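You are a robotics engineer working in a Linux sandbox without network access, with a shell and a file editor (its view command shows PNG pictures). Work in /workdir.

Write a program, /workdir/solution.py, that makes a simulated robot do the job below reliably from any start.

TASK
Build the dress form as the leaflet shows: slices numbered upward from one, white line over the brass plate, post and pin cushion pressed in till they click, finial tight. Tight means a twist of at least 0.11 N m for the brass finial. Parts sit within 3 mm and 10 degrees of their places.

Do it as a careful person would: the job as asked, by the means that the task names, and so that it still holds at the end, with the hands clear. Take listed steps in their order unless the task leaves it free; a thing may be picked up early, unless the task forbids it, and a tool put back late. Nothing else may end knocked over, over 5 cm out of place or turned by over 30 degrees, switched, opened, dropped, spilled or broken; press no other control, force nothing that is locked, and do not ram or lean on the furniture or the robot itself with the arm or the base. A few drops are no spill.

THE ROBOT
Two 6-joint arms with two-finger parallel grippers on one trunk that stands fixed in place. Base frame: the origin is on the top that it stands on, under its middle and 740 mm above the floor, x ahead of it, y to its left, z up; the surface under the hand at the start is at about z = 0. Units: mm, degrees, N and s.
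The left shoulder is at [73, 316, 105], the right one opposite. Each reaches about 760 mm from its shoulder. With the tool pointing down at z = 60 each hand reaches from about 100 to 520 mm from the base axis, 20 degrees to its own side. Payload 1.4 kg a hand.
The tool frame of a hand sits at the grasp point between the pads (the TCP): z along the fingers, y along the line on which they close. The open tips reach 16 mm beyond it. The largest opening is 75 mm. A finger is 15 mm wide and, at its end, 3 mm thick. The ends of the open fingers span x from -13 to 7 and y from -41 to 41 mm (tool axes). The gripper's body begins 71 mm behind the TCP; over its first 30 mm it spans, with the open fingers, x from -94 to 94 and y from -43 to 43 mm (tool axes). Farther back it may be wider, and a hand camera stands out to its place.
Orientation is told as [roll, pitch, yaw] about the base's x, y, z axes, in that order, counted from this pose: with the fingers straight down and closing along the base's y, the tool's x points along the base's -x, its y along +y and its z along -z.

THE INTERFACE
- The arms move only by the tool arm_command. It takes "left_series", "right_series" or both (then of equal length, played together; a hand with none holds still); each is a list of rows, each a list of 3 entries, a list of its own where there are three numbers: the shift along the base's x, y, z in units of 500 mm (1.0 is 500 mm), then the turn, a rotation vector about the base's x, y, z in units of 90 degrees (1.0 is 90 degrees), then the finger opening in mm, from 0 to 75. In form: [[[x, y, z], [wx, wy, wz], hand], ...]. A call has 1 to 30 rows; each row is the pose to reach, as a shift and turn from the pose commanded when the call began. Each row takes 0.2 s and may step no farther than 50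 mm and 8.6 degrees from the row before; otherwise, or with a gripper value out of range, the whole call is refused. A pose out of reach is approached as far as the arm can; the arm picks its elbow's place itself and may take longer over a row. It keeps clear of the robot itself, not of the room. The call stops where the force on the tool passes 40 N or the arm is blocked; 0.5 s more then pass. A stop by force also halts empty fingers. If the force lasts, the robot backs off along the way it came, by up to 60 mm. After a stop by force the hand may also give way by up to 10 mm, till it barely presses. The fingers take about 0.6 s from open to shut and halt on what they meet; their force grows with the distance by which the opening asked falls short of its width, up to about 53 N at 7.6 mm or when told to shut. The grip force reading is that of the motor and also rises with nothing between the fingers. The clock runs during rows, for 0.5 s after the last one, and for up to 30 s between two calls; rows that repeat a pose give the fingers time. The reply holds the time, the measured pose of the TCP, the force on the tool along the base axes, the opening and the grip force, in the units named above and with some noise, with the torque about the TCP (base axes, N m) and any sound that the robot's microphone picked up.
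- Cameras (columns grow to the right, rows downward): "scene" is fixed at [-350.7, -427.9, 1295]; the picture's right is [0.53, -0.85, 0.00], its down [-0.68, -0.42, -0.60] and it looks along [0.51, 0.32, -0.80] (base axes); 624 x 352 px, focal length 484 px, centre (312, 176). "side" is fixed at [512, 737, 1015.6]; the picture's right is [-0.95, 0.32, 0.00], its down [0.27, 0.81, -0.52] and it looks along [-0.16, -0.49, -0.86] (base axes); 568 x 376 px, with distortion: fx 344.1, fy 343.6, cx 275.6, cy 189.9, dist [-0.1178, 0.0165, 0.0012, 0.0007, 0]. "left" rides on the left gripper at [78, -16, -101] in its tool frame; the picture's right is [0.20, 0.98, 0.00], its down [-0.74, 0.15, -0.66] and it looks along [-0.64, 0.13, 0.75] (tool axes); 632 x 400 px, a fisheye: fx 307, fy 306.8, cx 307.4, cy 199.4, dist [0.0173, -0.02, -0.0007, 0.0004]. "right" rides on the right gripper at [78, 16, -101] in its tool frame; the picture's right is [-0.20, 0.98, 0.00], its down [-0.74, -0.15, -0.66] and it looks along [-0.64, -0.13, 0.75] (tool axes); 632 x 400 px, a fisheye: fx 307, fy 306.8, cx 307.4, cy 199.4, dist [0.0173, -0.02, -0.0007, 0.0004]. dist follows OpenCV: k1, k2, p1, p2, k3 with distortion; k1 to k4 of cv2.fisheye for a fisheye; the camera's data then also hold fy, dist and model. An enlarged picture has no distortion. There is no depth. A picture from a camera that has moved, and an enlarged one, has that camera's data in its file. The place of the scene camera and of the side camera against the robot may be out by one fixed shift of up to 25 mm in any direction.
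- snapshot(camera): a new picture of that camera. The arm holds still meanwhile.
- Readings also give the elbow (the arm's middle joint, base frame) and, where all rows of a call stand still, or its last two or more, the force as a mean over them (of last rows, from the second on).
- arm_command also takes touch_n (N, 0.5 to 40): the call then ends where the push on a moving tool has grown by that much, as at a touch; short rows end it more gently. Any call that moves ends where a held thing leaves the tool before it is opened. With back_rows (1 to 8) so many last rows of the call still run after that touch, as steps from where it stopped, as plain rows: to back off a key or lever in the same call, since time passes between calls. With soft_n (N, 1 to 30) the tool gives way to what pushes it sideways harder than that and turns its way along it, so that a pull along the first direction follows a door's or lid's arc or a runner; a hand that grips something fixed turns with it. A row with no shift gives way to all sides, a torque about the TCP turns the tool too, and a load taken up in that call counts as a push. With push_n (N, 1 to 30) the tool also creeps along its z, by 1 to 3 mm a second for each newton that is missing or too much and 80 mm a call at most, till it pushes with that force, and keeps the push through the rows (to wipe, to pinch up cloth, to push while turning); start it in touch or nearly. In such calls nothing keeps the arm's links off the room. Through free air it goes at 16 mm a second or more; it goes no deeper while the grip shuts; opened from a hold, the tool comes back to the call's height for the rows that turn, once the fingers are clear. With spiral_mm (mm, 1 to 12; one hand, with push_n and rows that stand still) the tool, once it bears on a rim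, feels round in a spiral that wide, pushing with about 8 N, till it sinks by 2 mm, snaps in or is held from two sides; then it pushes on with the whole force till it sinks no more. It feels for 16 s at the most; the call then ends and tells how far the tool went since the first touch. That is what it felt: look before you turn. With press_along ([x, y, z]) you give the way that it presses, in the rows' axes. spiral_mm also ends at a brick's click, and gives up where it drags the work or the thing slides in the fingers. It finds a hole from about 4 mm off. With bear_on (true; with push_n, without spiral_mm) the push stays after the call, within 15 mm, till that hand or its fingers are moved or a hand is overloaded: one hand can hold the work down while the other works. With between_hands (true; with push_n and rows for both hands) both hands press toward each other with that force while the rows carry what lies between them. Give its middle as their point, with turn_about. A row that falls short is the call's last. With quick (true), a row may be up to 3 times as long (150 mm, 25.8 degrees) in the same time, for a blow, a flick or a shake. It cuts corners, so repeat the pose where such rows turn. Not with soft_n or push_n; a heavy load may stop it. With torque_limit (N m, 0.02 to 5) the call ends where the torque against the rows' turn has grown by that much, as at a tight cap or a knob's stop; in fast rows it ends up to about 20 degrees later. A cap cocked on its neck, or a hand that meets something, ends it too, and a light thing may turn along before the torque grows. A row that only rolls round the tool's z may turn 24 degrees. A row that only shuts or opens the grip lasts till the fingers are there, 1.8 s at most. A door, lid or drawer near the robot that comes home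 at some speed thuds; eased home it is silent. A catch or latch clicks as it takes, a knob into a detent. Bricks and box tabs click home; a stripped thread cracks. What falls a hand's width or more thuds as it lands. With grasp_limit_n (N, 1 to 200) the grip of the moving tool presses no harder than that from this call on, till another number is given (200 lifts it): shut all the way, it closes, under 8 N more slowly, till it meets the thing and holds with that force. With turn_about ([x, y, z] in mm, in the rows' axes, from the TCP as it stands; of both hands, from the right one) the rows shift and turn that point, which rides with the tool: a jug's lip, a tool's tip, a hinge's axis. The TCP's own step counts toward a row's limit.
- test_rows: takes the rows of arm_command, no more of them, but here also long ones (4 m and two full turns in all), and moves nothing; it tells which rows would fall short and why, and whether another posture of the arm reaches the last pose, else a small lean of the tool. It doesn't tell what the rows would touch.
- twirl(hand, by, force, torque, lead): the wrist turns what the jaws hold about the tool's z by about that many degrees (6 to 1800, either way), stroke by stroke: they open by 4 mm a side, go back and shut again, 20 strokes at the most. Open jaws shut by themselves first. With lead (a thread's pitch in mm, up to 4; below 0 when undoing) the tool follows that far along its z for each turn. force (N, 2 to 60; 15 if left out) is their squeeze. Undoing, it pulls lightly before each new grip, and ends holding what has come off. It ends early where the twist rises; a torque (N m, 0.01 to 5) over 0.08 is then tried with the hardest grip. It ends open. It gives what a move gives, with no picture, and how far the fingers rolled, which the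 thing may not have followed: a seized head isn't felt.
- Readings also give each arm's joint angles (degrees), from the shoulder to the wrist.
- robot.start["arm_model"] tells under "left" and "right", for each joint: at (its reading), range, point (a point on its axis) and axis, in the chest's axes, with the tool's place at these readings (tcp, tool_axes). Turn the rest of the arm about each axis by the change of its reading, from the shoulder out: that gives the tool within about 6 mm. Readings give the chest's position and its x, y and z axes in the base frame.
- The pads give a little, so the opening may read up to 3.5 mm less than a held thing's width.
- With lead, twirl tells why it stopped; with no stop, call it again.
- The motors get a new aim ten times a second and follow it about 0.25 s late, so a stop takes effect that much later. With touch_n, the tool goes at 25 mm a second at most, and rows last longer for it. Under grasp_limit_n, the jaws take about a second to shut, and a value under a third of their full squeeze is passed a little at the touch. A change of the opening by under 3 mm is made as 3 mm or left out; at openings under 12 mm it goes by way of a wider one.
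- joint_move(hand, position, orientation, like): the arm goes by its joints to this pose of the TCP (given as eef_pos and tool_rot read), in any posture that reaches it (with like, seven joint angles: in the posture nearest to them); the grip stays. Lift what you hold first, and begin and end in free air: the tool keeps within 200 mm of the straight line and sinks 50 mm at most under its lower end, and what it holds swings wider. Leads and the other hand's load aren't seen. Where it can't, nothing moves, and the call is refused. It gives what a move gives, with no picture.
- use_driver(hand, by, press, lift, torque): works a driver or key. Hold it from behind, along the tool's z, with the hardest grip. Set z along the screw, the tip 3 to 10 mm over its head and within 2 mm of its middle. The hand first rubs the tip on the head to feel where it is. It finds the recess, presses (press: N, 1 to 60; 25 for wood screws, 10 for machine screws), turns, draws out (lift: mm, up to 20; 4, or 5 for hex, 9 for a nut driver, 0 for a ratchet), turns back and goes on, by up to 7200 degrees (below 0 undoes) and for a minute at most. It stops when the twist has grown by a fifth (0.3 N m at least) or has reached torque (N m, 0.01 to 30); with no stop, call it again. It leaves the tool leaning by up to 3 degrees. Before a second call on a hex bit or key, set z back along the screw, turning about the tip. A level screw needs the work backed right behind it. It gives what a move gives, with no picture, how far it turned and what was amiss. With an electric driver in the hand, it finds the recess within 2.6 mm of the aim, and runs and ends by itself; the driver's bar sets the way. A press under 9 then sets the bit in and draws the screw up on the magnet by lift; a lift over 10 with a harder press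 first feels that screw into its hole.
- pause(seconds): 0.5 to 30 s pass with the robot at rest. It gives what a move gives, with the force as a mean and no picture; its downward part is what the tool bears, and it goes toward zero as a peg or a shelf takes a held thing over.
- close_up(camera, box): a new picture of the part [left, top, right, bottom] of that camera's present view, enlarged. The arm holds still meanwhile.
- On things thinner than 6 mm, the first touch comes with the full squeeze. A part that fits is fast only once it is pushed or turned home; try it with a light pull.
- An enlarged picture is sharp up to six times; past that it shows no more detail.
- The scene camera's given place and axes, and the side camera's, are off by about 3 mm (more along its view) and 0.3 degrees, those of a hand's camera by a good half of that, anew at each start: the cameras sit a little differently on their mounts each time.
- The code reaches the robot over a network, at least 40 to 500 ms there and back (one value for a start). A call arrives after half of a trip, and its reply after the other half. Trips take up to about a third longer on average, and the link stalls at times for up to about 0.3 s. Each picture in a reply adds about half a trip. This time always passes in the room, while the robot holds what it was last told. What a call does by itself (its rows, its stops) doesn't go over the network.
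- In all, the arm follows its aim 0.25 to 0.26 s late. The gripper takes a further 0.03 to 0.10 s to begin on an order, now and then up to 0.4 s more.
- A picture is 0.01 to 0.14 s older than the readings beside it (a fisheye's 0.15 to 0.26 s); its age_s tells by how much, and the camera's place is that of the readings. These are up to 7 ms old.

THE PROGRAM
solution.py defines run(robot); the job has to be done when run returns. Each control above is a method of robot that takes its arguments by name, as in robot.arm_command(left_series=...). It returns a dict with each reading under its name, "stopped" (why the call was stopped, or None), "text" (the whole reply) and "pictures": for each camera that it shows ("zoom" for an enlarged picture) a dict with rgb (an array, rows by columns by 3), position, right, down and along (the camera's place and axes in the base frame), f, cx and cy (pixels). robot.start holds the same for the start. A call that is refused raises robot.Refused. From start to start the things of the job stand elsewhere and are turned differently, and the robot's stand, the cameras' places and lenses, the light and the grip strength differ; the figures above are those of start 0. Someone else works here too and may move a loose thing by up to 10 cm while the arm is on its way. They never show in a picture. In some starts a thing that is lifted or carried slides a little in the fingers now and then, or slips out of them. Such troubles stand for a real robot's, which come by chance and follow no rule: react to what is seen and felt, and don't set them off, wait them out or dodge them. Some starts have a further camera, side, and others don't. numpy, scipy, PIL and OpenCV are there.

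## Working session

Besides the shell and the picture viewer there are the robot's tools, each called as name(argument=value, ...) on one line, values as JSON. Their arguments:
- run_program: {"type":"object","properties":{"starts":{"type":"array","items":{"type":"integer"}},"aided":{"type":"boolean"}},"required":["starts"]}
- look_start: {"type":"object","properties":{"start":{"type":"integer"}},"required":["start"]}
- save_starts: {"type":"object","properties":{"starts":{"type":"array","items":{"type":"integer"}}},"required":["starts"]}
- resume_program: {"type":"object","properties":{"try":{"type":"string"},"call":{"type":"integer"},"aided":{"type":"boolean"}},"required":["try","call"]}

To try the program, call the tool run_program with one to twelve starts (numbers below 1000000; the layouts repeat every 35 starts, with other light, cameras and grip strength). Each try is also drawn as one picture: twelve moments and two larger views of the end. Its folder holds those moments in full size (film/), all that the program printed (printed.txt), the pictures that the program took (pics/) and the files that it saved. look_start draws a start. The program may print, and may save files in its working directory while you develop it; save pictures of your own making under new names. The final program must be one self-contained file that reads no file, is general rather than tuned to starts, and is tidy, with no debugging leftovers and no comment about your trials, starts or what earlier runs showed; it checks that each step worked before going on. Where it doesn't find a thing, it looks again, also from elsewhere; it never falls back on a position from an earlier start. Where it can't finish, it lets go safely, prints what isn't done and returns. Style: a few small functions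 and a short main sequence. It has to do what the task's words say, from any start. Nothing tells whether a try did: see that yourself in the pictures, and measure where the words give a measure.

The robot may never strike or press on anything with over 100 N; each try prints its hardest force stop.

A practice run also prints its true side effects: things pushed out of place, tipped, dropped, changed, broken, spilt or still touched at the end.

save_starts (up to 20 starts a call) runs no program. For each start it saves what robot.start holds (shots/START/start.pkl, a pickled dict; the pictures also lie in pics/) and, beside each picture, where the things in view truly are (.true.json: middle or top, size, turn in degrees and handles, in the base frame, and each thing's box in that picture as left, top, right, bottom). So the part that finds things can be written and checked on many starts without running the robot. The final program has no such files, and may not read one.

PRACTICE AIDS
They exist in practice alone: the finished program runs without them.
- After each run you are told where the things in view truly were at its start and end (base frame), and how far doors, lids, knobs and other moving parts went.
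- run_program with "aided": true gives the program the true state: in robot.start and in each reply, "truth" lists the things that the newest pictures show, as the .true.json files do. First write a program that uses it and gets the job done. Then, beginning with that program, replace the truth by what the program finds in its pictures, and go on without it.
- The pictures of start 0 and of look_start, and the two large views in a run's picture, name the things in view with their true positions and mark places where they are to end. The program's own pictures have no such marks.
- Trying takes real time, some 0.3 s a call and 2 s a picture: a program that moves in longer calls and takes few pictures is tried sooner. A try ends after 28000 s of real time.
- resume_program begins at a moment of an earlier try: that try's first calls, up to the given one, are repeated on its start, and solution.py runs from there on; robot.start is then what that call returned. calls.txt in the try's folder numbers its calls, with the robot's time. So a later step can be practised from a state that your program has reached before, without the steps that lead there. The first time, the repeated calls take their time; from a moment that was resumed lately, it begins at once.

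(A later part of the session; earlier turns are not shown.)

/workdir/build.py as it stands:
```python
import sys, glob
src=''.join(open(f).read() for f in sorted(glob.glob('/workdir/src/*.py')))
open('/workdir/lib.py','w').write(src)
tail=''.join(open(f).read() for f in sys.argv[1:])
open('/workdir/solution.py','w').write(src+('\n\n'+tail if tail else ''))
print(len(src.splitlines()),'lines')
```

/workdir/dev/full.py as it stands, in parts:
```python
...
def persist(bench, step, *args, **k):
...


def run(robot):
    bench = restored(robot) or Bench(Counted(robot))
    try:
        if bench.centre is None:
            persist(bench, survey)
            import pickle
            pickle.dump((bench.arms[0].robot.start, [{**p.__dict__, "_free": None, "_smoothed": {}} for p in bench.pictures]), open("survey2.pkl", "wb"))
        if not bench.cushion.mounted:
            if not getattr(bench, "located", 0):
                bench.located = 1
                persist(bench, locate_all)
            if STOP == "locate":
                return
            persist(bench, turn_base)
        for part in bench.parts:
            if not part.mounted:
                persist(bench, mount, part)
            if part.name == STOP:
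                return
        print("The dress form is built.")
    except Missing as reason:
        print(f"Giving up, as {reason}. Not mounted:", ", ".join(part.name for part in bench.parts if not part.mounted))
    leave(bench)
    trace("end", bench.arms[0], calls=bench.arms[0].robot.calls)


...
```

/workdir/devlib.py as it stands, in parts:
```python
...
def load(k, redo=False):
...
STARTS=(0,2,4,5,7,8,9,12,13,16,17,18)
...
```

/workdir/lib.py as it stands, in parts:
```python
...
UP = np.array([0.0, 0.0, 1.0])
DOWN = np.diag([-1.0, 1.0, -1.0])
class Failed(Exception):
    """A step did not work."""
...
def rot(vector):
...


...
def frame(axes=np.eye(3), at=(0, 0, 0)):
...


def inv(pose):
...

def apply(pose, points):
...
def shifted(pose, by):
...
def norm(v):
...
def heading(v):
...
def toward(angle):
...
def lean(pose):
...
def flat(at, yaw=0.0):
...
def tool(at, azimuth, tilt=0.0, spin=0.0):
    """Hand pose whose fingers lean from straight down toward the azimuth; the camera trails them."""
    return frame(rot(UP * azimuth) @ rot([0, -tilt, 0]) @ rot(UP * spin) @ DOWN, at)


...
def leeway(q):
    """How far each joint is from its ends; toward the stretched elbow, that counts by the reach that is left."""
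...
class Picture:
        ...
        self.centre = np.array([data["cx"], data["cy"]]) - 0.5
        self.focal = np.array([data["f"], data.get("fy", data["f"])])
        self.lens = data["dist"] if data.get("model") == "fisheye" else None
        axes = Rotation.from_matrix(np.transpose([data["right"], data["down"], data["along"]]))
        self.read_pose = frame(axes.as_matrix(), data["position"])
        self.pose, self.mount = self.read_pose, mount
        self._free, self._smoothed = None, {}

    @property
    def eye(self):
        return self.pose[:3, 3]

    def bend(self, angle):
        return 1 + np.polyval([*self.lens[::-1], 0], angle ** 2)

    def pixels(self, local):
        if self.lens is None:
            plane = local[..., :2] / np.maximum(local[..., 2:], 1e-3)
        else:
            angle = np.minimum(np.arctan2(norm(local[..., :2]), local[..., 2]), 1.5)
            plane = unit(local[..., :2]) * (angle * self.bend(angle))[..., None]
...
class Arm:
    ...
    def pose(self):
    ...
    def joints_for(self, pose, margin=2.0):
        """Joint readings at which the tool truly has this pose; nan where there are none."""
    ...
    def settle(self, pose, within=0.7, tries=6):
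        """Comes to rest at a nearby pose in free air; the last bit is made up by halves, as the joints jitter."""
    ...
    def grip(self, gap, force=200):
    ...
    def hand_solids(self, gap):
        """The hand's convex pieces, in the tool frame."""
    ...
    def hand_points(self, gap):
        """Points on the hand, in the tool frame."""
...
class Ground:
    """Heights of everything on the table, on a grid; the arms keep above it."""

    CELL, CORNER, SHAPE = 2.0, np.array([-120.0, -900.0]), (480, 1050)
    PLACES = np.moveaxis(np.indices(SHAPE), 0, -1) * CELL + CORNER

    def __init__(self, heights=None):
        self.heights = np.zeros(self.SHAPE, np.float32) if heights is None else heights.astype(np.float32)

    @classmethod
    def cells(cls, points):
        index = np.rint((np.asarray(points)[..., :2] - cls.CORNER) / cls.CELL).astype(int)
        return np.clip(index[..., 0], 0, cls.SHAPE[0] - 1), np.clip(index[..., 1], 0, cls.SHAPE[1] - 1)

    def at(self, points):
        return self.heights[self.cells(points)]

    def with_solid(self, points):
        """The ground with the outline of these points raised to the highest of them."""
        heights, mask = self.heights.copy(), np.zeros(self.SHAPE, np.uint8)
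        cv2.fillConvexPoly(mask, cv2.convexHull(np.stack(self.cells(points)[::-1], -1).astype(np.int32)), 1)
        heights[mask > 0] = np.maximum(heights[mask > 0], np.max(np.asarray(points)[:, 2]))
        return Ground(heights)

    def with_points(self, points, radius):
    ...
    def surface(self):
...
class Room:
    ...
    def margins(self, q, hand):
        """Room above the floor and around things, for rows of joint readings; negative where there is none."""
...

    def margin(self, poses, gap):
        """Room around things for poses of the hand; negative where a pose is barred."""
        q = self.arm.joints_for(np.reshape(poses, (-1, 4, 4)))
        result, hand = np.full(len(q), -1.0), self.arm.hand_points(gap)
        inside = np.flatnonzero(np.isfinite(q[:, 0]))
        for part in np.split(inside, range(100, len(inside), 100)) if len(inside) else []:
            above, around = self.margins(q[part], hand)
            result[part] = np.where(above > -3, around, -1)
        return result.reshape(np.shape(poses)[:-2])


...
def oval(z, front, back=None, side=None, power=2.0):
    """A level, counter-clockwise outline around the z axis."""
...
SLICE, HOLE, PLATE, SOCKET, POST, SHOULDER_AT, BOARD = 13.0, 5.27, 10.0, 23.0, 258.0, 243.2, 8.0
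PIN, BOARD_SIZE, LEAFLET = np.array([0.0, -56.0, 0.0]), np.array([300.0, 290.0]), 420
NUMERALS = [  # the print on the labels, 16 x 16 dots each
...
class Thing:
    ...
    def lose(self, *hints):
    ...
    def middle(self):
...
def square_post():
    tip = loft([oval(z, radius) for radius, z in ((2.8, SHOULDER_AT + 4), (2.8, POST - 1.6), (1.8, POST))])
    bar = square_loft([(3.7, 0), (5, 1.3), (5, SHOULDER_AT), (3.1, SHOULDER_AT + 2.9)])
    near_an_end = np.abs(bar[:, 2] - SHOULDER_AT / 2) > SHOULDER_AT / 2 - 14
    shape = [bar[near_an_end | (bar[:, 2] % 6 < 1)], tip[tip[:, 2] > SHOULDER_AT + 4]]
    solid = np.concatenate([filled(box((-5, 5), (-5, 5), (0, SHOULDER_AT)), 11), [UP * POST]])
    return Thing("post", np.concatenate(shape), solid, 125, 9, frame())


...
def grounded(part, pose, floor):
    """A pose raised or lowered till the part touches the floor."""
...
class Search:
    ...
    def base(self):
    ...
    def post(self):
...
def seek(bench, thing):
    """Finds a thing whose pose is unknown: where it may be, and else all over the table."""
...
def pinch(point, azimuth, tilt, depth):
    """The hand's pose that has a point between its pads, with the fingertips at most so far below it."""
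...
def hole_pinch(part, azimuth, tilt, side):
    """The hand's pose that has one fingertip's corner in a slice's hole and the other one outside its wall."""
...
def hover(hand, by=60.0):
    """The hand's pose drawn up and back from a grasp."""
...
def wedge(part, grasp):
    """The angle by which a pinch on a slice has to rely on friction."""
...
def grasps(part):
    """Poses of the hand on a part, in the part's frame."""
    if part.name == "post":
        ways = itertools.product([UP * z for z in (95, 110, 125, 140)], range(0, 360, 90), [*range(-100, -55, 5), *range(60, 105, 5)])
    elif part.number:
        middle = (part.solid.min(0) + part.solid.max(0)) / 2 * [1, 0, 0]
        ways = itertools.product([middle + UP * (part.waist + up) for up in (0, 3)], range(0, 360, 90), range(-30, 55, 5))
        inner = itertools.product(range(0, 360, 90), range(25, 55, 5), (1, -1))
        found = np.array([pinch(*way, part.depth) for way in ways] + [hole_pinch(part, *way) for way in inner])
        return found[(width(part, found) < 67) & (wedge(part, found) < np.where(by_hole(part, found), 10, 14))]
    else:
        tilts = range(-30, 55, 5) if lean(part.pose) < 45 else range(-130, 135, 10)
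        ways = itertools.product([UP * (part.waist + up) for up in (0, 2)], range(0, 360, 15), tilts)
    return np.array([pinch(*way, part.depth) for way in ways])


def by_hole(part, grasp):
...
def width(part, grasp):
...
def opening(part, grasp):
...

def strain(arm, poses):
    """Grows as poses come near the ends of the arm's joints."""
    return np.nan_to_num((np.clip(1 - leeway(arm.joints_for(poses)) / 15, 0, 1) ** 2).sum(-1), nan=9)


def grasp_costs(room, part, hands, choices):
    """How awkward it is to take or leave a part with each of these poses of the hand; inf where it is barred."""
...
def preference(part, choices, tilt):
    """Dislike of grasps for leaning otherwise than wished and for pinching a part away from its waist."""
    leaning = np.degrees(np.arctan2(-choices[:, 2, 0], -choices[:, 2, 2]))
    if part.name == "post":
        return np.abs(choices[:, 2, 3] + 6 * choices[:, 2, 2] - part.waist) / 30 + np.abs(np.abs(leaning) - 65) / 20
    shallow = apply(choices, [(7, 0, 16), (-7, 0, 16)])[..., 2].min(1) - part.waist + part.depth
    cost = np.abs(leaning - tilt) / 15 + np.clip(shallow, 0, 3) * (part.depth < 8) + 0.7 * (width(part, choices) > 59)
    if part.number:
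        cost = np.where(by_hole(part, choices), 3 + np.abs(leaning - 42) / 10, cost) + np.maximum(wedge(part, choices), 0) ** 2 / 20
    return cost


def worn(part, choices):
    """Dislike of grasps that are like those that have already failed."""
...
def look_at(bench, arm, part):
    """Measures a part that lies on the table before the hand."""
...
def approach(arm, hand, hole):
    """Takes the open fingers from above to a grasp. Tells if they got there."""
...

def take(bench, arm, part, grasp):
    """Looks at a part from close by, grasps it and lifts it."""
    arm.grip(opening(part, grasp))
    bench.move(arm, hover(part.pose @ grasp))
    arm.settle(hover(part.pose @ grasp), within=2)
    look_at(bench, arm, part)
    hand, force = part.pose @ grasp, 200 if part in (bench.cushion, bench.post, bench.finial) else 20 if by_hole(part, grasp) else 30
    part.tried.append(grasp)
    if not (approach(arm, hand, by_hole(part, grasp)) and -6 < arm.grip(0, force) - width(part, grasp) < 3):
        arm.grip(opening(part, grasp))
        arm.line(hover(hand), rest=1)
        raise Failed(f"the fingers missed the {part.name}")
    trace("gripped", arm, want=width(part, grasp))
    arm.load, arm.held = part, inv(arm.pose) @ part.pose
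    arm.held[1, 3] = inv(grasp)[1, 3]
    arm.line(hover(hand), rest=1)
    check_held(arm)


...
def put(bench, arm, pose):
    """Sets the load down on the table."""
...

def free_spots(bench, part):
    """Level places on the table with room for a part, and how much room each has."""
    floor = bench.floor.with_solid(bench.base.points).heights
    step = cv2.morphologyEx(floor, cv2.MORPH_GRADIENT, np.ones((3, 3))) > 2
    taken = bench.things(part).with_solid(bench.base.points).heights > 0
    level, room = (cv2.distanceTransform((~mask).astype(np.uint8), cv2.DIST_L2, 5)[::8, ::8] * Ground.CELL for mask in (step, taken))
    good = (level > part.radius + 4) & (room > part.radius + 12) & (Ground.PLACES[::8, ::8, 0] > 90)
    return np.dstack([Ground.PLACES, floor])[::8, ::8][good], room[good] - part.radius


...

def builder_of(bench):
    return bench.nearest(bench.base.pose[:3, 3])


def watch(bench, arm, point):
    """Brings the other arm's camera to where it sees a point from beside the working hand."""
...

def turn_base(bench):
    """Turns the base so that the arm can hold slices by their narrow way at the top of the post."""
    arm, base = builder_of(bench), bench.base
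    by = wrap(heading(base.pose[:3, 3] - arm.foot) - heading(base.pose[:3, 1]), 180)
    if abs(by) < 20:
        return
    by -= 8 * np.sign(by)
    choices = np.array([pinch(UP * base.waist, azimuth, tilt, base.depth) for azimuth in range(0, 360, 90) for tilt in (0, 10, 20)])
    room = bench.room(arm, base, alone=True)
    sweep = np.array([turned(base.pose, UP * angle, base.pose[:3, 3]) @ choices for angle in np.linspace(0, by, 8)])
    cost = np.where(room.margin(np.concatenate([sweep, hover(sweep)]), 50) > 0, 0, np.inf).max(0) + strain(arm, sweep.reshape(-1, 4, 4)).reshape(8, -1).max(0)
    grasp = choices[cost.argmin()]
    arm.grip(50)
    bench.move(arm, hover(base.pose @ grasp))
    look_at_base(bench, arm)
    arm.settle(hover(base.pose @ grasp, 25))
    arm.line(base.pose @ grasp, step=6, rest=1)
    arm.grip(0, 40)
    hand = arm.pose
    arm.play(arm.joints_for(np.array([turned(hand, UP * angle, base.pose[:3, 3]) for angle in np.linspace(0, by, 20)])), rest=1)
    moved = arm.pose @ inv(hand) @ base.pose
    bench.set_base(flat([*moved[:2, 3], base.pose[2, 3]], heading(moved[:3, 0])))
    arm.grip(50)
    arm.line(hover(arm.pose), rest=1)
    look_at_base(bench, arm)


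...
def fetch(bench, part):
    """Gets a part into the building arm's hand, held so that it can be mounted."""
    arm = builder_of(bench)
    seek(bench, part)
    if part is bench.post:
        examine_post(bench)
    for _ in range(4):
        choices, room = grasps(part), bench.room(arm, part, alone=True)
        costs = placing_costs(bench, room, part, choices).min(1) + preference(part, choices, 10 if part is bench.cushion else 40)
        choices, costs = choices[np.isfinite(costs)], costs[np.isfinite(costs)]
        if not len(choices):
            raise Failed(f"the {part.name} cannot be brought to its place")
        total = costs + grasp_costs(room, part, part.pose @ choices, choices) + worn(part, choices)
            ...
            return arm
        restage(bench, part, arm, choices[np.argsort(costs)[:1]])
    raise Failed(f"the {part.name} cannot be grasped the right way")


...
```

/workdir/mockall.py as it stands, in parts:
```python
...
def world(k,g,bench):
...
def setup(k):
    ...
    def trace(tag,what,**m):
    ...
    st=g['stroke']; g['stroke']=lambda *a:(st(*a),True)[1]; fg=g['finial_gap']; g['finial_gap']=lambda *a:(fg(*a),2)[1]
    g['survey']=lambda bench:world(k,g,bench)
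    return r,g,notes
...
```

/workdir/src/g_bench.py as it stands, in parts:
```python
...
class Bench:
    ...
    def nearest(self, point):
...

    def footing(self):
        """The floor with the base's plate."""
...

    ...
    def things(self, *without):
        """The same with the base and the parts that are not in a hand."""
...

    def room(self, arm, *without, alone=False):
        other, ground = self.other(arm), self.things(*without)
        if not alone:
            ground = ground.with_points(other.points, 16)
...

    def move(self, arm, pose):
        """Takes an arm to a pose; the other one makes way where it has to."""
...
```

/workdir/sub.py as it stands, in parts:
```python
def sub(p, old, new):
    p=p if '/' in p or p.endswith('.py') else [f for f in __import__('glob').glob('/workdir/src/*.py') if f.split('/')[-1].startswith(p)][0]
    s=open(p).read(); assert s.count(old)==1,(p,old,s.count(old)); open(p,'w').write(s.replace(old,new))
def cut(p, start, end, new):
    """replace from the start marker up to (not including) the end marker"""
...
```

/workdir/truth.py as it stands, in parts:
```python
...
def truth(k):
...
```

View /workdir/v/a.png

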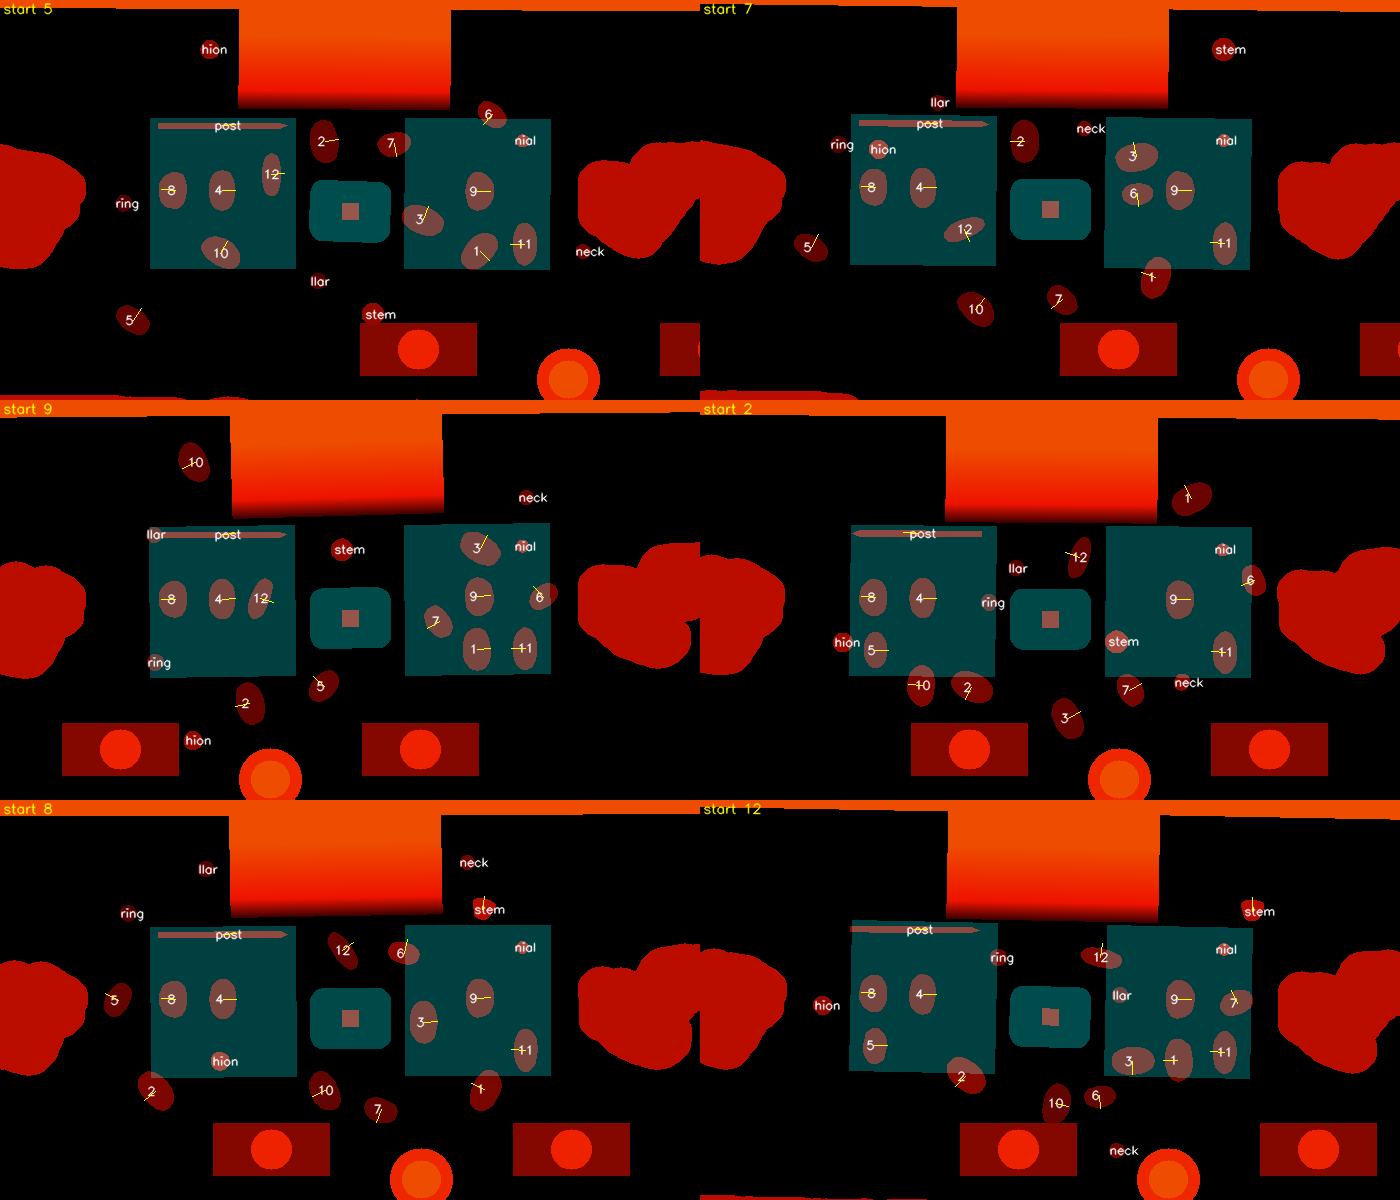

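```bash
cd /workdir && export OMP_NUM_THREADS=1 OPENBLAS_NUM_THREADS=1 && cat truth.py && python3 - <<'E'
from devlib import *
lib.trace=lambda *a,**k:None
feet=np.array([[60,300],[60,-300]])
for k in range(20):
    T=truth(k); rs=sorted([(round(float(norm(feet-np.array(t['centre'][:2])).min())),t['name'][:14],[round(v) for v in t['centre'][:2]]) for t in T],reverse=True)
    s9=[t for t in T if 'slice' in t['name']]
    line=f"{k} n={len(T)} far {rs[:2]} near {rs[-1]}"
    if k in STARTS:
        F=pickle.load(open(f'data/found{k}.pkl','rb')); c=F['pin cushion'][:2,3]; line+=f" base {F['base'][:2,3].round()} cush {c.round()} r{norm(feet-c).min():.0f} fin {(F['finial']-F['base'])[:2,3].round()}"
    print(line)
s=pickle.load(open('shots/0/start.pkl','rb')); print(s['arm_model']['left']['range'],s['arm_model']['right']['range'])
E
```

```text
import json,glob,numpy as np
def truth(k):
    best={}
    out=[]
    for f in sorted(glob.glob(f'/workdir/shots/{k}/pics/*.true.json')):
        for t in json.load(open(f))['things']:
            key=(t['name'],tuple(t['centre']))
            if key not in best: best[key]=t
    return list(best.values())
0 n=16 far [(540, 'turned stem', [600, -292]), (533, 'brass collar', [584, 397])] near (136, 'pink body slic', [142, 191]) base [331. 130.] cush [252. 385.] r210 fin [ 132. -348.]
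1 n=16 far [(552, 'turned stem', [533, -15]), (504, 'neck ring', [389, 682])] near (110, 'pink body slic', [166, 271])
2 n=16 far [(536, 'blue body slic', [572, -140]), (447, 'green body sli', [450, 82])] near (130, 'pink body slic', [190, 295]) base [321. 138.] cush [274. 551.] r330 fin [ 139. -345.]
3 n=16 far [(541, 'turned stem', [584, -167]), (482, 'yellow body sl', [477, -59])] near (121, 'pink body slic', [181, 290])
4 n=16 far [(609, 'brass collar', [657, 420]), (566, 'blue body slic', [616, -196])] near (143, 'green body sli', [176, 217]) base [314. 136.] cush [330. 560.] r375 fin [ 139. -345.]
5 n=16 far [(655, 'neck ring', [341, 892]), (582, 'green body sli', [367, 795])] near (111, 'turned stem', [121, 393]) base [336. 436.] cush [660. 717.] r731 fin [ 141. -345.]
6 n=16 far [(524, 'linen neck', [564, -158]), (508, 'brass collar', [555, 416])] near (192, 'pink body slic', [251, 317])
7 n=16 far [(686, 'neck ring', [451, 864]), (645, 'blue body slic', [244, 918])] near (143, 'yellow body sl', [145, 415]) base [340. 436.] cush [461. 780.] r625 fin [ 138. -346.]
8 n=16 far [(612, 'linen neck', [637, -95]), (579, 'brass collar', [625, 427])] near (162, 'pink body slic', [181, 193]) base [322. 142.] cush [237. 403.] r205 fin [ 143. -344.]
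9 n=16 far [(599, 'pink body slic', [640, 151]), (548, 'linen neck', [564, -515])] near (194, 'neck ring', [241, 231]) base [ 323. -160.] cush [ 77. 155.] r146 fin [ 144. -344.]
10 n=16 far [(575, 'pink body slic', [624, -190]), (521, 'turned stem', [556, -140])] near (156, 'pink body slic', [186, 392])
11 n=16 far [(578, 'brass collar', [466, 712]), (511, 'blue body slic', [170, 799])] near (113, 'yellow body sl', [160, 248])
12 n=16 far [(505, 'turned stem', [545, -160]), (426, 'green body sli', [367, 595])] near (120, 'pink body slic', [152, 223]) base [325. 236.] cush [348. 692.] r487 fin [ 135. -347.]
13 n=16 far [(640, 'pink body slic', [460, 799]), (588, 'linen neck', [575, 16])] near (117, 'yellow body sl', [167, 252]) base [328. 331.] cush [186. 732.] r450 fin [ 134. -347.]
14 n=16 far [(537, 'turned stem', [565, -117]), (462, 'brass collar', [438, 566])] near (185, 'neck ring', [119, 475])
15 n=16 far [(488, 'green body sli', [329, 707]), (448, 'linen neck', [431, -48])] near (123, 'pink body slic', [159, 373])
16 n=16 far [(653, 'neck ring', [325, 897]), (590, 'linen neck', [627, 137])] near (148, 'blue body slic', [148, 419]) base [319. 439.] cush [476. 875.] r710 fin [ 143. -344.]
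17 n=16 far [(587, 'square post', [495, 694]), (582, 'green body sli', [367, 795])] near (139, 'yellow body sl', [151, 405]) base [331. 445.] cush [338. 898.] r659 fin [ 144. -343.]
18 n=16 far [(687, 'neck ring', [530, 801]), (500, 'green body sli', [367, 695])] near (123, 'pink body slic', [159, 373]) base [304. 349.] cush [193. 495.] r236 fin [ 152. -340.]
19 n=16 far [(509, 'green body sli', [540, 468]), (508, 'turned stem', [562, -219])] near (126, 'pink body slic', [150, 212])
[[-148.0, 173.0], [-88.0, 118.0], [0.0, 0.0], [2.0, 175.0], [-88.0, 88.0], [2.0, 178.0], [-118.0, 118.0]] [[-148.0, 173.0], [-88.0, 118.0], [0.0, 0.0], [2.0, 175.0], [-88.0, 88.0], [2.0, 178.0], [-118.0, 118.0]]
```

```bash
cd /workdir && export OMP_NUM_THREADS=1 OPENBLAS_NUM_THREADS=1
cat > t_post.py <<'E'
from mockall import *
for k in (0,12,13,7,17,9):
    r,g,notes=setup(k); b=g['Bench'](r); world(k,g,b); g['turn_base'](b); post=b.post; arm=g['builder_of'](b)
    room=b.room(arm,post,alone=True); rows=[]
    for z in (110,125,140,155,170):
      for tilt in [*range(-100,-40,5),*range(50,105,5)]:
        G=np.array([pinch(UP*z,a,tilt,9) for a in range(0,360,90)]); G=G[[np.argmin((post.pose@G)[:,2,2])]]
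        c=g['grasp_costs'](room,post,post.pose@G,G)[0]
        if np.isfinite(c): rows.append((round(c+g['placing_costs'](b,room,post,G).min(),1),round(c,1),z,tilt))
    print(k,arm.name,post.middle.round(),'below',[tuple(map(float,x)) for x in sorted(rows) if x[3]>0][:4],'above',[tuple(map(float,x)) for x in sorted(rows) if x[3]<0][:6])
E
python3 t_post.py
```

```text
0 left [508. 380.  24.] below [(1.1, 1.0, 110.0, 65.0), (1.2, 1.1, 110.0, 70.0), (1.2, 1.1, 125.0, 65.0), (1.3, 1.2, 110.0, 75.0)] above [(inf, 1.1, 110.0, -55.0), (inf, 1.2, 110.0, -60.0), (inf, 1.2, 110.0, -50.0), (inf, 1.3, 110.0, -45.0), (inf, 1.3, 125.0, -55.0), (inf, 2.4, 110.0, -70.0)]
12 left [500. 508.  24.] below [(1.1, 1.0, 125.0, 70.0), (1.1, 1.0, 140.0, 70.0), (1.1, 1.0, 155.0, 70.0), (1.1, 1.0, 155.0, 80.0)] above [(inf, 0.6, 140.0, -55.0), (inf, 0.6, 155.0, -55.0), (inf, 0.6, 170.0, -55.0), (inf, 0.7, 110.0, -55.0), (inf, 0.7, 125.0, -55.0), (inf, 0.8, 125.0, -60.0)]
13 left [506. 587.  23.] below [(2.3, 2.2, 170.0, 70.0), (2.9, 2.8, 170.0, 75.0), (3.0, 2.9, 170.0, 65.0), (3.3, 3.3, 155.0, 65.0)] above [(inf, 0.9, 155.0, -55.0), (inf, 1.0, 125.0, -45.0), (inf, 1.0, 140.0, -55.0), (inf, 1.0, 140.0, -45.0), (inf, 1.0, 155.0, -45.0), (inf, 1.0, 170.0, -45.0)]
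7 left [512. 688.  25.] below [] above [(inf, 1.6, 170.0, -45.0), (inf, 1.9, 155.0, -45.0), (inf, 3.4, 140.0, -45.0)]
17 left [494. 711.  23.] below [] above [(inf, 1.6, 170.0, -45.0), (inf, 1.9, 155.0, -45.0), (inf, 3.0, 140.0, -45.0)]
9 right [489.  97.  25.] below [] above [(inf, 0.8, 170.0, -45.0), (inf, 1.0, 155.0, -45.0), (inf, 1.2, 140.0, -45.0), (inf, 1.4, 170.0, -50.0), (inf, 1.6, 125.0, -45.0), (inf, 2.9, 155.0, -50.0)]
```

```bash
cd /workdir && export OMP_NUM_THREADS=1 OPENBLAS_NUM_THREADS=1 && cp -r src /tmp/src_bak1 && python3 - <<'E'
from sub import *
# post grasps
sub('i_handle','''        ways = itertools.product([UP * z for z in (95, 110, 125, 140)], range(0, 360, 90), [*range(-100, -55, 5), *range(60, 105, 5)])
    elif part.number:''','''        ways = itertools.product(np.outer(range(110, 171, 15), UP), range(0, 360, 90), [*range(-100, -40, 5), *range(60, 105, 5)])
        return np.array([tool(*way) for way in ways]) @ frame(at=-12 * UP)
    if part.number:''')
sub('i_handle','''        return found[(width(part, found) < 67) & (wedge(part, found) < np.where(by_hole(part, found), 10, 14))]
    else:
        tilts = range(-30, 55, 5) if lean(part.pose) < 45 else range(-130, 135, 10)
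        ways = itertools.product([UP * (part.waist + up) for up in (0, 2)], range(0, 360, 15), tilts)
    return np.array''','''        return found[(width(part, found) < 67) & (wedge(part, found) < np.where(by_hole(part, found), 10, 14))]
    tilts = range(-30, 55, 5) if lean(part.pose) < 45 else range(-180, 180, 10)
    ways = itertools.product([UP * (part.waist + up) for up in (0, 2)], range(0, 360, 15), tilts)
    return np.array''')
sub('i_handle','np.abs(choices[:, 2, 3] + 6 * choices[:, 2, 2] - part.waist) / 30','np.abs(choices[:, 2, 3] + 12 * choices[:, 2, 2] - part.waist) / 20')
sub('f_things','return Thing("post", np.concatenate(shape), solid, 125, 9, frame())','return Thing("post", np.concatenate(shape), solid, 125, seat=frame(), rests=(90,))')
sub('c_arm','''    def margin(self, poses, gap):
        """Room around things for poses of the hand; negative where a pose is barred."""
        q = self.arm.joints_for(np.reshape(poses, (-1, 4, 4)))''','''    def margin(self, poses, gap, spare=2.0):
        """Room around things for poses of the hand; negative where a pose is barred."""
        q = self.arm.joints_for(np.reshape(poses, (-1, 4, 4)), spare)''')
sub('g_bench','''    def room(self, arm, *without, alone=False):
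        other, ground = self.other(arm), self.things(*without)
''','''    def room(self, arm, *without, alone=False, built=False):
        """The free space for an arm; alone leaves the other arm out, built counts the finished form in."""
        other, ground = self.other(arm), self.things(*without)
        if built:
            ground = ground.with_solid(oval(POST + 20, 42) + self.base.pose[:3, 3])
''')
cut('i_handle','def free_spots(bench, part):',None,'''def berths(bench, part):
    """Poses in which a part may be left on a level, free place, and how much each is disliked."""
    floor, centre = bench.floor, bench.base.pose[:3, 3]
    steps = cv2.morphologyEx(floor.heights, cv2.MORPH_GRADIENT, np.ones((3, 3))) > 2
    level, room = Ground.distances(steps), Ground.distances(bench.things(part).with_solid(oval(1, SWEEP) + centre).heights > 0)
    spots, found = floor.surface[105::10, ::10].reshape(-1, 3), []
    spots = spots[(room.at(spots) > 20) & (norm(spots - builder_of(bench).foot) < 620)]
    for rest, yaw in itertools.product(set(part.rests) - {180}, range(0, 360, 20)):
        stance = grounded(part, frame(rot(UP * yaw) @ rot([0, rest, 0])) @ frame(at=-UP * part.height / 2), Ground())
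        points = spots[:, None] + apply(stance, part.solid)
        around = room.at(points).min(1)
        good = (level.at(points).min(1) > 6) & (around > 12)
        found.append((shifted(stance, spots[good]), 40 / np.minimum(around[good], 80) + 2 * bool(rest)))
    poses, dislike = map(np.concatenate, zip(*found))
    dislike += np.abs(norm(poses[:, :3, 3] - builder_of(bench).foot) - 340) / 150 + norm(poses[:, :3, 3] - part.middle) / 600
    return poses, dislike


def easiest(arm, part, poses, choices, costs):
    """For each pose of a part, the grasp that suits the arm best on a bare floor: its cost and its index."""
    hands = poses[:, None] @ choices
    corners = np.reshape(arm.hand_solids(30)[-4:], (-1, 3))
    lowest = apply(hands[..., 2:3, :], np.zeros((0, 3))) if False else (hands[..., 2, :3] @ corners.T).min(-1) + hands[..., 2, 3]
    fits = (lowest > apply(poses, part.solid)[..., 2].min(1)[:, None]) & (np.abs(hands[..., 2, 1]) < 0.2)
    total = np.full(fits.shape, np.inf)
    total[fits] = strain(arm, hands[fits], np.inf)
    return (total + costs).min(1), (total + costs).argmin(1)


def picks(bench, arm, part, built=False):
    """The easiest grasps by which an arm can take a part, and their costs."""
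    choices, room = grasps(part), bench.room(arm, part, alone=True, built=built)
    costs = grasp_costs(room, part, part.pose @ choices, choices) + preference(part, choices, 15) + worn(part, choices)
    best = np.argsort(costs)[:min(40, np.isfinite(costs).sum())]
    return choices[best], costs[best]


def restage(bench, part, wanted, wishes, built=False):
    """Moves a part to where the building arm can take it by a wanted grasp, or at least toward there."""
    builder, plans = builder_of(bench), []
    poses, dislike = berths(bench, part)
    dislike += bench.rng.uniform(0, 0.5, len(poses))
    for arm in bench.arms:
        choices, costs = picks(bench, arm, part, built=False)
        if not len(choices):
            continue
        spins = flat(np.zeros(3), np.add.outer([90, 270], -heading(choices[:, :3, 1])).reshape(-1, 1) * (not part.number))
        choices, costs = np.concatenate([choices] * 2), np.tile(costs, 2)
        near = np.argsort(dislike + np.clip(norm(poses[:, :3, 3] - arm.foot) - 520, 0, None) / 20)[:3000]
        leave, way = easiest(arm, part, poses[near], spins @ choices, costs)
        after, aim = easiest(builder, part, poses[near], wanted, wishes)
        best = np.argsort(dislike[near] + leave + np.minimum(after, 30))[:300]
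        ends, way, aim = poses[near[best]] @ spins[way[best]], way[best], aim[best]
        after = wishes[aim] + grasp_costs(bench.room(builder, part, alone=True, built=built), part, poses[near[best]] @ wanted[aim], wanted[aim])
        total = dislike[near[best]] + costs[way] + np.minimum(after, 30)
        total += grasp_costs(bench.room(arm, part, alone=True), part, ends @ choices[way], choices[way])
        plans.append((total.min(), arm, choices[way[total.argmin()]], ends[total.argmin()]))
    cost, arm, grasp, pose = min(plans, key=lambda plan: plan[0], default=[np.inf] * 4)
    if np.isinf(cost):
        return drag(bench, part)
    trace("restage", arm, part=part.name, to=pose[:3, 3], cost=cost)
    take(bench, arm, part, grasp)
    put(bench, arm, pose)
    part.tried.pop()


def nips(bench, arm, part):
    """Poses of the hand, in a part's frame, that catch it well enough to drag it, and how poor each catch is."""
    if part.number:
        ways = np.array(list(itertools.product(range(0, 360, 10), range(35, 66, 3), (1, -1))))
        found = np.array([hole_pinch(part, *way) for way in ways])
        return found, ways[:, 1] / 30 + np.abs(wedge(part, found)) / 20
    ways = np.array(list(itertools.product(range(0, 360, 10), range(0, 71, 5), range(-30, 31, 10), (-3, 3), range(2, 24, 3))), float)
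    azimuth, tilt, spin, ahead, high = np.split(ways, 5, 1)
    corners = part.middle * [1, 1, 0] + ahead * toward(azimuth[:, 0]) + UP * (high + bench.floor.at(part.points).min())
    hands = tool(corners, azimuth, tilt, spin) @ frame(at=(-7, 0, -16))
    near = np.isfinite(arm.joints_for(hands, 0)[:, 0])
    found = inv(part.pose) @ hands[near]
    x, y, z = np.moveaxis(apply(inv(found), part.shape[::len(part.shape) // 250 + 1, :3]).astype(np.float32), -1, 0)
    on_pad = (z < 15) & (x < 6) & (x > 0.6 * z - 18)
    missed = np.maximum(*((side * y).max(1) - np.where(on_pad, side * y, -50).max(1) for side in (1, -1)))
    poor = missed + (tilt / 30 + np.abs(spin) / 10)[near, 0] + np.abs(y.max(1) + y.min(1)) / 8
    return found[missed < 1.5], poor[missed < 1.5]


def drag_plans(bench, arm, part):
    """Ways to drag a part into the open: their costs, the grasps and the shifts with the height to lift it by."""
    choices, costs = nips(bench, arm, part)
    hands, room = part.pose @ choices, bench.room(arm, part, alone=True)
    costs = costs + worn(part, choices) + (np.clip(1 - leeway(arm.joints_for(hands, 0)) / 15, 0, 1) ** 2).sum(-1) * 3
    free = Ground.distances(bench.things(part).with_solid(bench.base.points).heights > 0)
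    shifts = np.concatenate([length * toward(np.arange(0.0, 360, 15)) for length in (40, 70, 100)])
    track = part.points + shifts[:, None, None] * np.linspace(0, 1, 8)[:, None, None]
    floor, around = bench.floor.at(track), free.at(track).min(2)
    rise, shifts[:, 2] = floor.max((1, 2)) - floor[:, 0].max(1), floor[:, -1].max(1) - floor[:, 0].max(1)
    gains = np.abs(norm(part.middle + shifts - arm.foot) - 380) / 20 + 40 / (5 + around[:, -1]) + rise / 3 + np.ptp(floor[:, -1], axis=1) / 4
    shifts, lifts, gains = (values[around.min(1) >= np.minimum(around[:, 0], 6)] for values in (shifts, 1.5 * rise, gains))
    plans = []
    for i in np.argsort(costs)[:np.isfinite(costs).sum()]:
        gap = opening(part, choices[i])
        if len(plans) < 12 and room.margin([hands[i], hover(hands[i], 20)], gap, 0).min() > 0 and room.margin(hover(hands[i]), gap) > 0:
            ways = shifted(hands[i], shifts[:, None] * np.linspace(0.25, 1, 4)[:, None] + UP * lifts[:, None, None])
            total = costs[i] + gains + np.where(room.margin(np.concatenate([ways, hover(ways[:, -1:])], 1), gap, 0).min(1) > 0, 0, np.inf)
            plans += [(total.min(), arm, choices[i], shifts[total.argmin()], lifts[total.argmin()])] if np.isfinite(total).any() else []
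    return plans


def drag(bench, part):
    """Drags a part that cannot be taken as it lies to a better place."""
    plans = [plan for arm in bench.arms for plan in drag_plans(bench, arm, part)]
    if not plans:
        raise Failed(f"no way to grasp the {part.name}")
    cost, arm, grasp, shift, lift = min(plans, key=lambda plan: plan[0])
    trace("restage", arm, part=part.name + " dragged", to=shift, cost=cost, lift=lift, tilt=lean(part.pose @ grasp @ np.diag([1, -1, -1, 1])), askew=100 * (part.pose @ grasp)[2, 1])
    hand = reach_for(bench, arm, part, grasp)
    approach(arm, hand, by_hole(part, grasp))
    arm.grip(0, 10)
    for by in (lift * UP, shift * [1, 1, 0] + lift * UP, shift):
        arm.line(shifted(hand, by), step=6)
    arm.grip(opening(part, grasp))
    arm.line(hover(shifted(hand, shift)), step=10, rest=1)
    part.lose(part.middle + shift / 2)
    seek(bench, part)
''')
sub('i_handle','''    lowest = apply(hands[..., 2:3, :], np.zeros((0, 3))) if False else (hands''','''    lowest = (hands''')
sub('i_handle','''def take(bench, arm, part, grasp):
    """Looks at a part from close by, grasps it and lifts it."""
    arm.grip(opening(part, grasp))
    bench.move(arm, hover(part.pose @ grasp))
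    arm.settle(hover(part.pose @ grasp), within=2)
    look_at(bench, arm, part)
    hand, force = part.pose @ grasp, 200 if part in (bench.cushion, bench.post, bench.finial) else 20 if by_hole(part, grasp) else 30
    part.tried.append(grasp)
''','''def reach_for(bench, arm, part, grasp):
    """Brings the open hand over a part and looks at it from close by. Returns the hand's pose on the part."""
    arm.grip(opening(part, grasp))
    bench.move(arm, hover(part.pose @ grasp))
    arm.settle(hover(part.pose @ grasp), within=2)
    look_at(bench, arm, part)
    part.tried.append(grasp)
    return part.pose @ grasp


def take(bench, arm, part, grasp):
    """Grasps a part and lifts it."""
    hand = reach_for(bench, arm, part, grasp)
    force = 200 if part in (bench.cushion, bench.post, bench.finial) else 20 if by_hole(part, grasp) else 30
''')
sub('i_handle','''def strain(arm, poses):''','''def strain(arm, poses, beyond=9):''')
sub('i_handle','''.sum(-1), nan=9)''','''.sum(-1), nan=beyond)''')
sub('c_arm','''    def at(self, points):
        return self.heights[self.cells(points)]
''','''    @classmethod
    def distances(cls, mask):
        """The distance from the nearest cell of a mask, in the place of heights."""
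        return cls(cv2.distanceTransform((~mask).astype(np.uint8), cv2.DIST_L2, 5) * cls.CELL)

    def at(self, points):
        return self.heights[self.cells(points)]
''')
sub('a_geom','''rot(UP * azimuth) @ rot([0, -tilt, 0]) @ rot(UP * spin) @ DOWN''','''rot(UP * azimuth) @ rot(np.multiply(tilt, [0, -1, 0])) @ rot(UP * spin) @ DOWN''')
sub('f_things','PIN, BOARD_SIZE, LEAFLET = np.array([0.0, -56.0, 0.0]), np.array([300.0, 290.0]), 420','PIN, BOARD_SIZE, LEAFLET, SWEEP = np.array([0.0, -56.0, 0.0]), np.array([300.0, 290.0]), 420, 94')
sub('j_job','''def builder_of(bench):
    return bench.nearest(bench.base.pose[:3, 3])


''','')
sub('g_bench','''    def footing(self):''','''    @property
    def builder(self):
        return self.nearest(self.base.pose[:3, 3])

    def footing(self):''')
import glob
for f in glob.glob('src/*.py'):
    s=open(f).read(); open(f,'w').write(s.replace('builder_of(bench)','bench.builder'))
sub('j_job','''        restage(bench, part, arm, choices[np.argsort(costs)[:1]])
''','''        restage(bench, part, choices[costs < costs.min() + 3], costs[costs < costs.min() + 3])
''')
sub('j_job','''def turn_base(bench):''','''def clear_way(bench):
    """Moves aside the parts that the turning base would hit or the finished form would shut in."""
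    for part in bench.parts:
        for _ in range(3):
            seek(bench, part)
            distance, early = norm((part.points - bench.base.pose[:3, 3])[:, :2]).min(), part in (bench.cushion, bench.post)
            if distance > SWEEP and (early or distance > 250 or any(len(picks(bench, arm, part, True)[0]) for arm in bench.arms)):
                break
            choices = grasps(part)
            costs = preference(part, choices, 15)
            restage(bench, part, choices[np.argsort(costs)[:80]], np.sort(costs)[:80], True)


def turn_base(bench):''')
sub('k_main','''        persist(bench, turn_base)
''','''        persist(bench, clear_way)
        persist(bench, turn_base)
''')
sub('dev/full.py','''            persist(bench, turn_base)
''','''            persist(bench, clear_way)
            persist(bench, turn_base)
''')
sub('mockall.py',"""    g['survey']=lambda""","""    def seek(bench,part):
        if part.pose is None: part.pose=shifted(last[part.name],2*(part.hints[0]-apply(last[part.name],UP*part.height/2))*[1,1,0]); part.pose=g['grounded'](part,part.pose,bench.floor); part.hints=[]
    last={}; lose=g['Thing'].lose; g['Thing'].lose=lambda s,*h:(last.__setitem__(s.name,s.pose),lose(s,*h)); g['seek']=seek
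    g['survey']=lambda""")
E
python3 build.py && (timeout 570 python3 mockall.py 5 > /tmp/m1.txt 2>&1 & timeout 570 python3 mockall.py 7 > /tmp/m2.txt 2>&1; wait; cat /tmp/m1.txt /tmp/m2.txt; cut -c1-200 /tmp/mock5/trace.txt | grep -v "^ \|fetch" | head -20)
```

```text
2444 lines
5 calls 35 t69 restaged: ['s2'] costly: [] ['Giving up, as it went wrong 7 times. Not mounted: pin cushion, post, c', 'Trying again: no way to grasp the pin cushion']
7 calls 544 t200 restaged: ['post', 's1', 's2', 's4', 's5', 's6', 's7', 's9', 's10'] costly: [('slice 5', np.float64(7.0)), ('slice 11', np.float64(7.4))] ['Giving up, as it went wrong 7 times. Not mounted: neck ring, finial', 'Trying again: no way to grasp the neck ring']
restage left {'part': 'slice 2', 'to': array([110., 640.,   0.]), 'cost': np.float64(2.3205649456680995)}
FAILED no way to grasp the pin cushion {}
Traceback (most recent call last):
lib.Failed: no way to grasp the pin cushion

FAILED no way to grasp the pin cushion {}
Traceback (most recent call last):
lib.Failed: no way to grasp the pin cushion

FAILED no way to grasp the pin cushion {}
Traceback (most recent call last):
lib.Failed: no way to grasp the pin cushion

FAILED no way to grasp the pin cushion {}
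Traceback (most recent call last):
lib.Failed: no way to grasp the pin cushion

FAILED no way to grasp the pin cushion {}
Traceback (most recent call last):
lib.Failed: no way to grasp the pin cushion
```

```bash
cd /workdir && export OMP_NUM_THREADS=1 OPENBLAS_NUM_THREADS=1
cat > t_nip.py <<'E'
from mockall import *
for k,name in ((5,'pin cushion'),(16,'pin cushion'),(7,'neck ring'),(18,'neck ring')):
    r,g,notes=setup(k); b=g['Bench'](r); world(k,g,b); part=next(p for p in b.parts if p.name==name); arm=b.arms[0]
    t=time.time(); C,c=g['nips'](b,arm,part); H=part.pose@C; room=b.room(arm,part,alone=True)
    print(k,name,part.middle.round(),'r',norm((inv(arm.stand)@part.pose)[:2,3]-(arm.foot+arm.errors[13:16])[:2]).round(),'nips',len(C),f'{time.time()-t:.1f}s')
    if len(C):
        q=arm.joints_for(H,0); gap=g['opening'](part,C); ab,ar=room.margins(q,arm.hand_points(gap)); hv=room.margin(g['hover'](H),gap)
        print(' above>-3',(ab>-3).sum(),'>0',(ab>0).sum(),'around',((ab>-3)&(ar>0)).sum(),'hover',((ab>-3)&(ar>0)&(hv>0)).sum(), 'best above',ab.max().round(1))
        for i in np.argsort(-ab)[:3]: print('  ',ab[i].round(1),ar[i],hv[i],'tilt',lean(H[i]@np.diag([1,-1,-1,1])).round(),'askew',H[i,2,1].round(2),q[i].round(),c[i].round(1))
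    t=time.time(); P=g['drag_plans'](b,arm,part); print(' plans',len(P),f'{time.time()-t:.1f}s',[(round(p[0],1),p[3].round(),p[4]) for p in P[:2]])
E
python3 t_nip.py
```

```text
5 pin cushion [659. 717.  15.] r 730.0 nips 292 0.5s
 above>-3 0 >0 0 around 0 hover 0 best above -7.6
   -7.6 -1.0 -1.0 tilt 60.0 askew -0.43 [36. 75. 30. 18.  5. 31.] 6.4
   -7.6 -1.0 -1.0 tilt 60.0 askew -0.43 [33. 75. 29. 19. 16. 37.] 5.9
   -9.6 -1.0 -1.0 tilt 65.0 askew -0.45 [31. 75. 33. 13. 28. 42.] 6.2
 plans 0 1.6s []
16 pin cushion [476. 875.  15.] r 709.0 nips 622 0.4s
 above>-3 0 >0 0 around 0 hover 0 best above -4.6
   -4.6 -1.0 22.0 tilt 60.0 askew -0.43 [52. 64. 50.  5. 18. 39.] 6.6
   -4.6 4.0 22.0 tilt 60.0 askew -0.43 [54. 66. 46.  6.  7. 33.] 6.1
   -4.6 -1.0 22.0 tilt 60.0 askew -0.43 [50. 69. 39. 13. 28. 46.] 6.2
 plans 0 2.6s []
7 neck ring [470. 859.   4.] r 694.0 nips 157 0.4s
 above>-3 0 >0 0 around 0 hover 0 best above -9.1
   -9.1 -1.0 22.0 tilt 55.0 askew -0.0 [ 56.  71.  32.  27. -11.  -9.] 3.3
   -9.1 1.5 22.0 tilt 55.0 askew -0.0 [50. 73. 28. 29. 19. 12.] 3.3
   -9.3 -1.0 22.0 tilt 55.0 askew -0.14 [55. 65. 44. 20. -2.  8.] 3.7
 plans 0 1.1s []
18 neck ring [496. 817.   3.] r 672.0 nips 220 0.4s
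 above>-3 25 >0 8 around 15 hover 15 best above 2.0
   2.0 14.0 22.0 tilt 50.0 askew -0.0 [49. 62. 45. 16. -1. -2.] 1.9
   2.0 1.5 22.0 tilt 50.0 askew 0.0 [47. 63. 43. 18.  8.  6.] 2.3
   2.0 4.0 22.0 tilt 50.0 askew 0.0 [ 51.  63.  43.  18. -10. -10.] 1.8
 plans 12 2.2s [(np.float64(15.8), array([-61., -35.,   0.]), np.float32(0.0)), (np.float64(17.4), array([ 18., -68.,   0.]), np.float32(0.0))]
```

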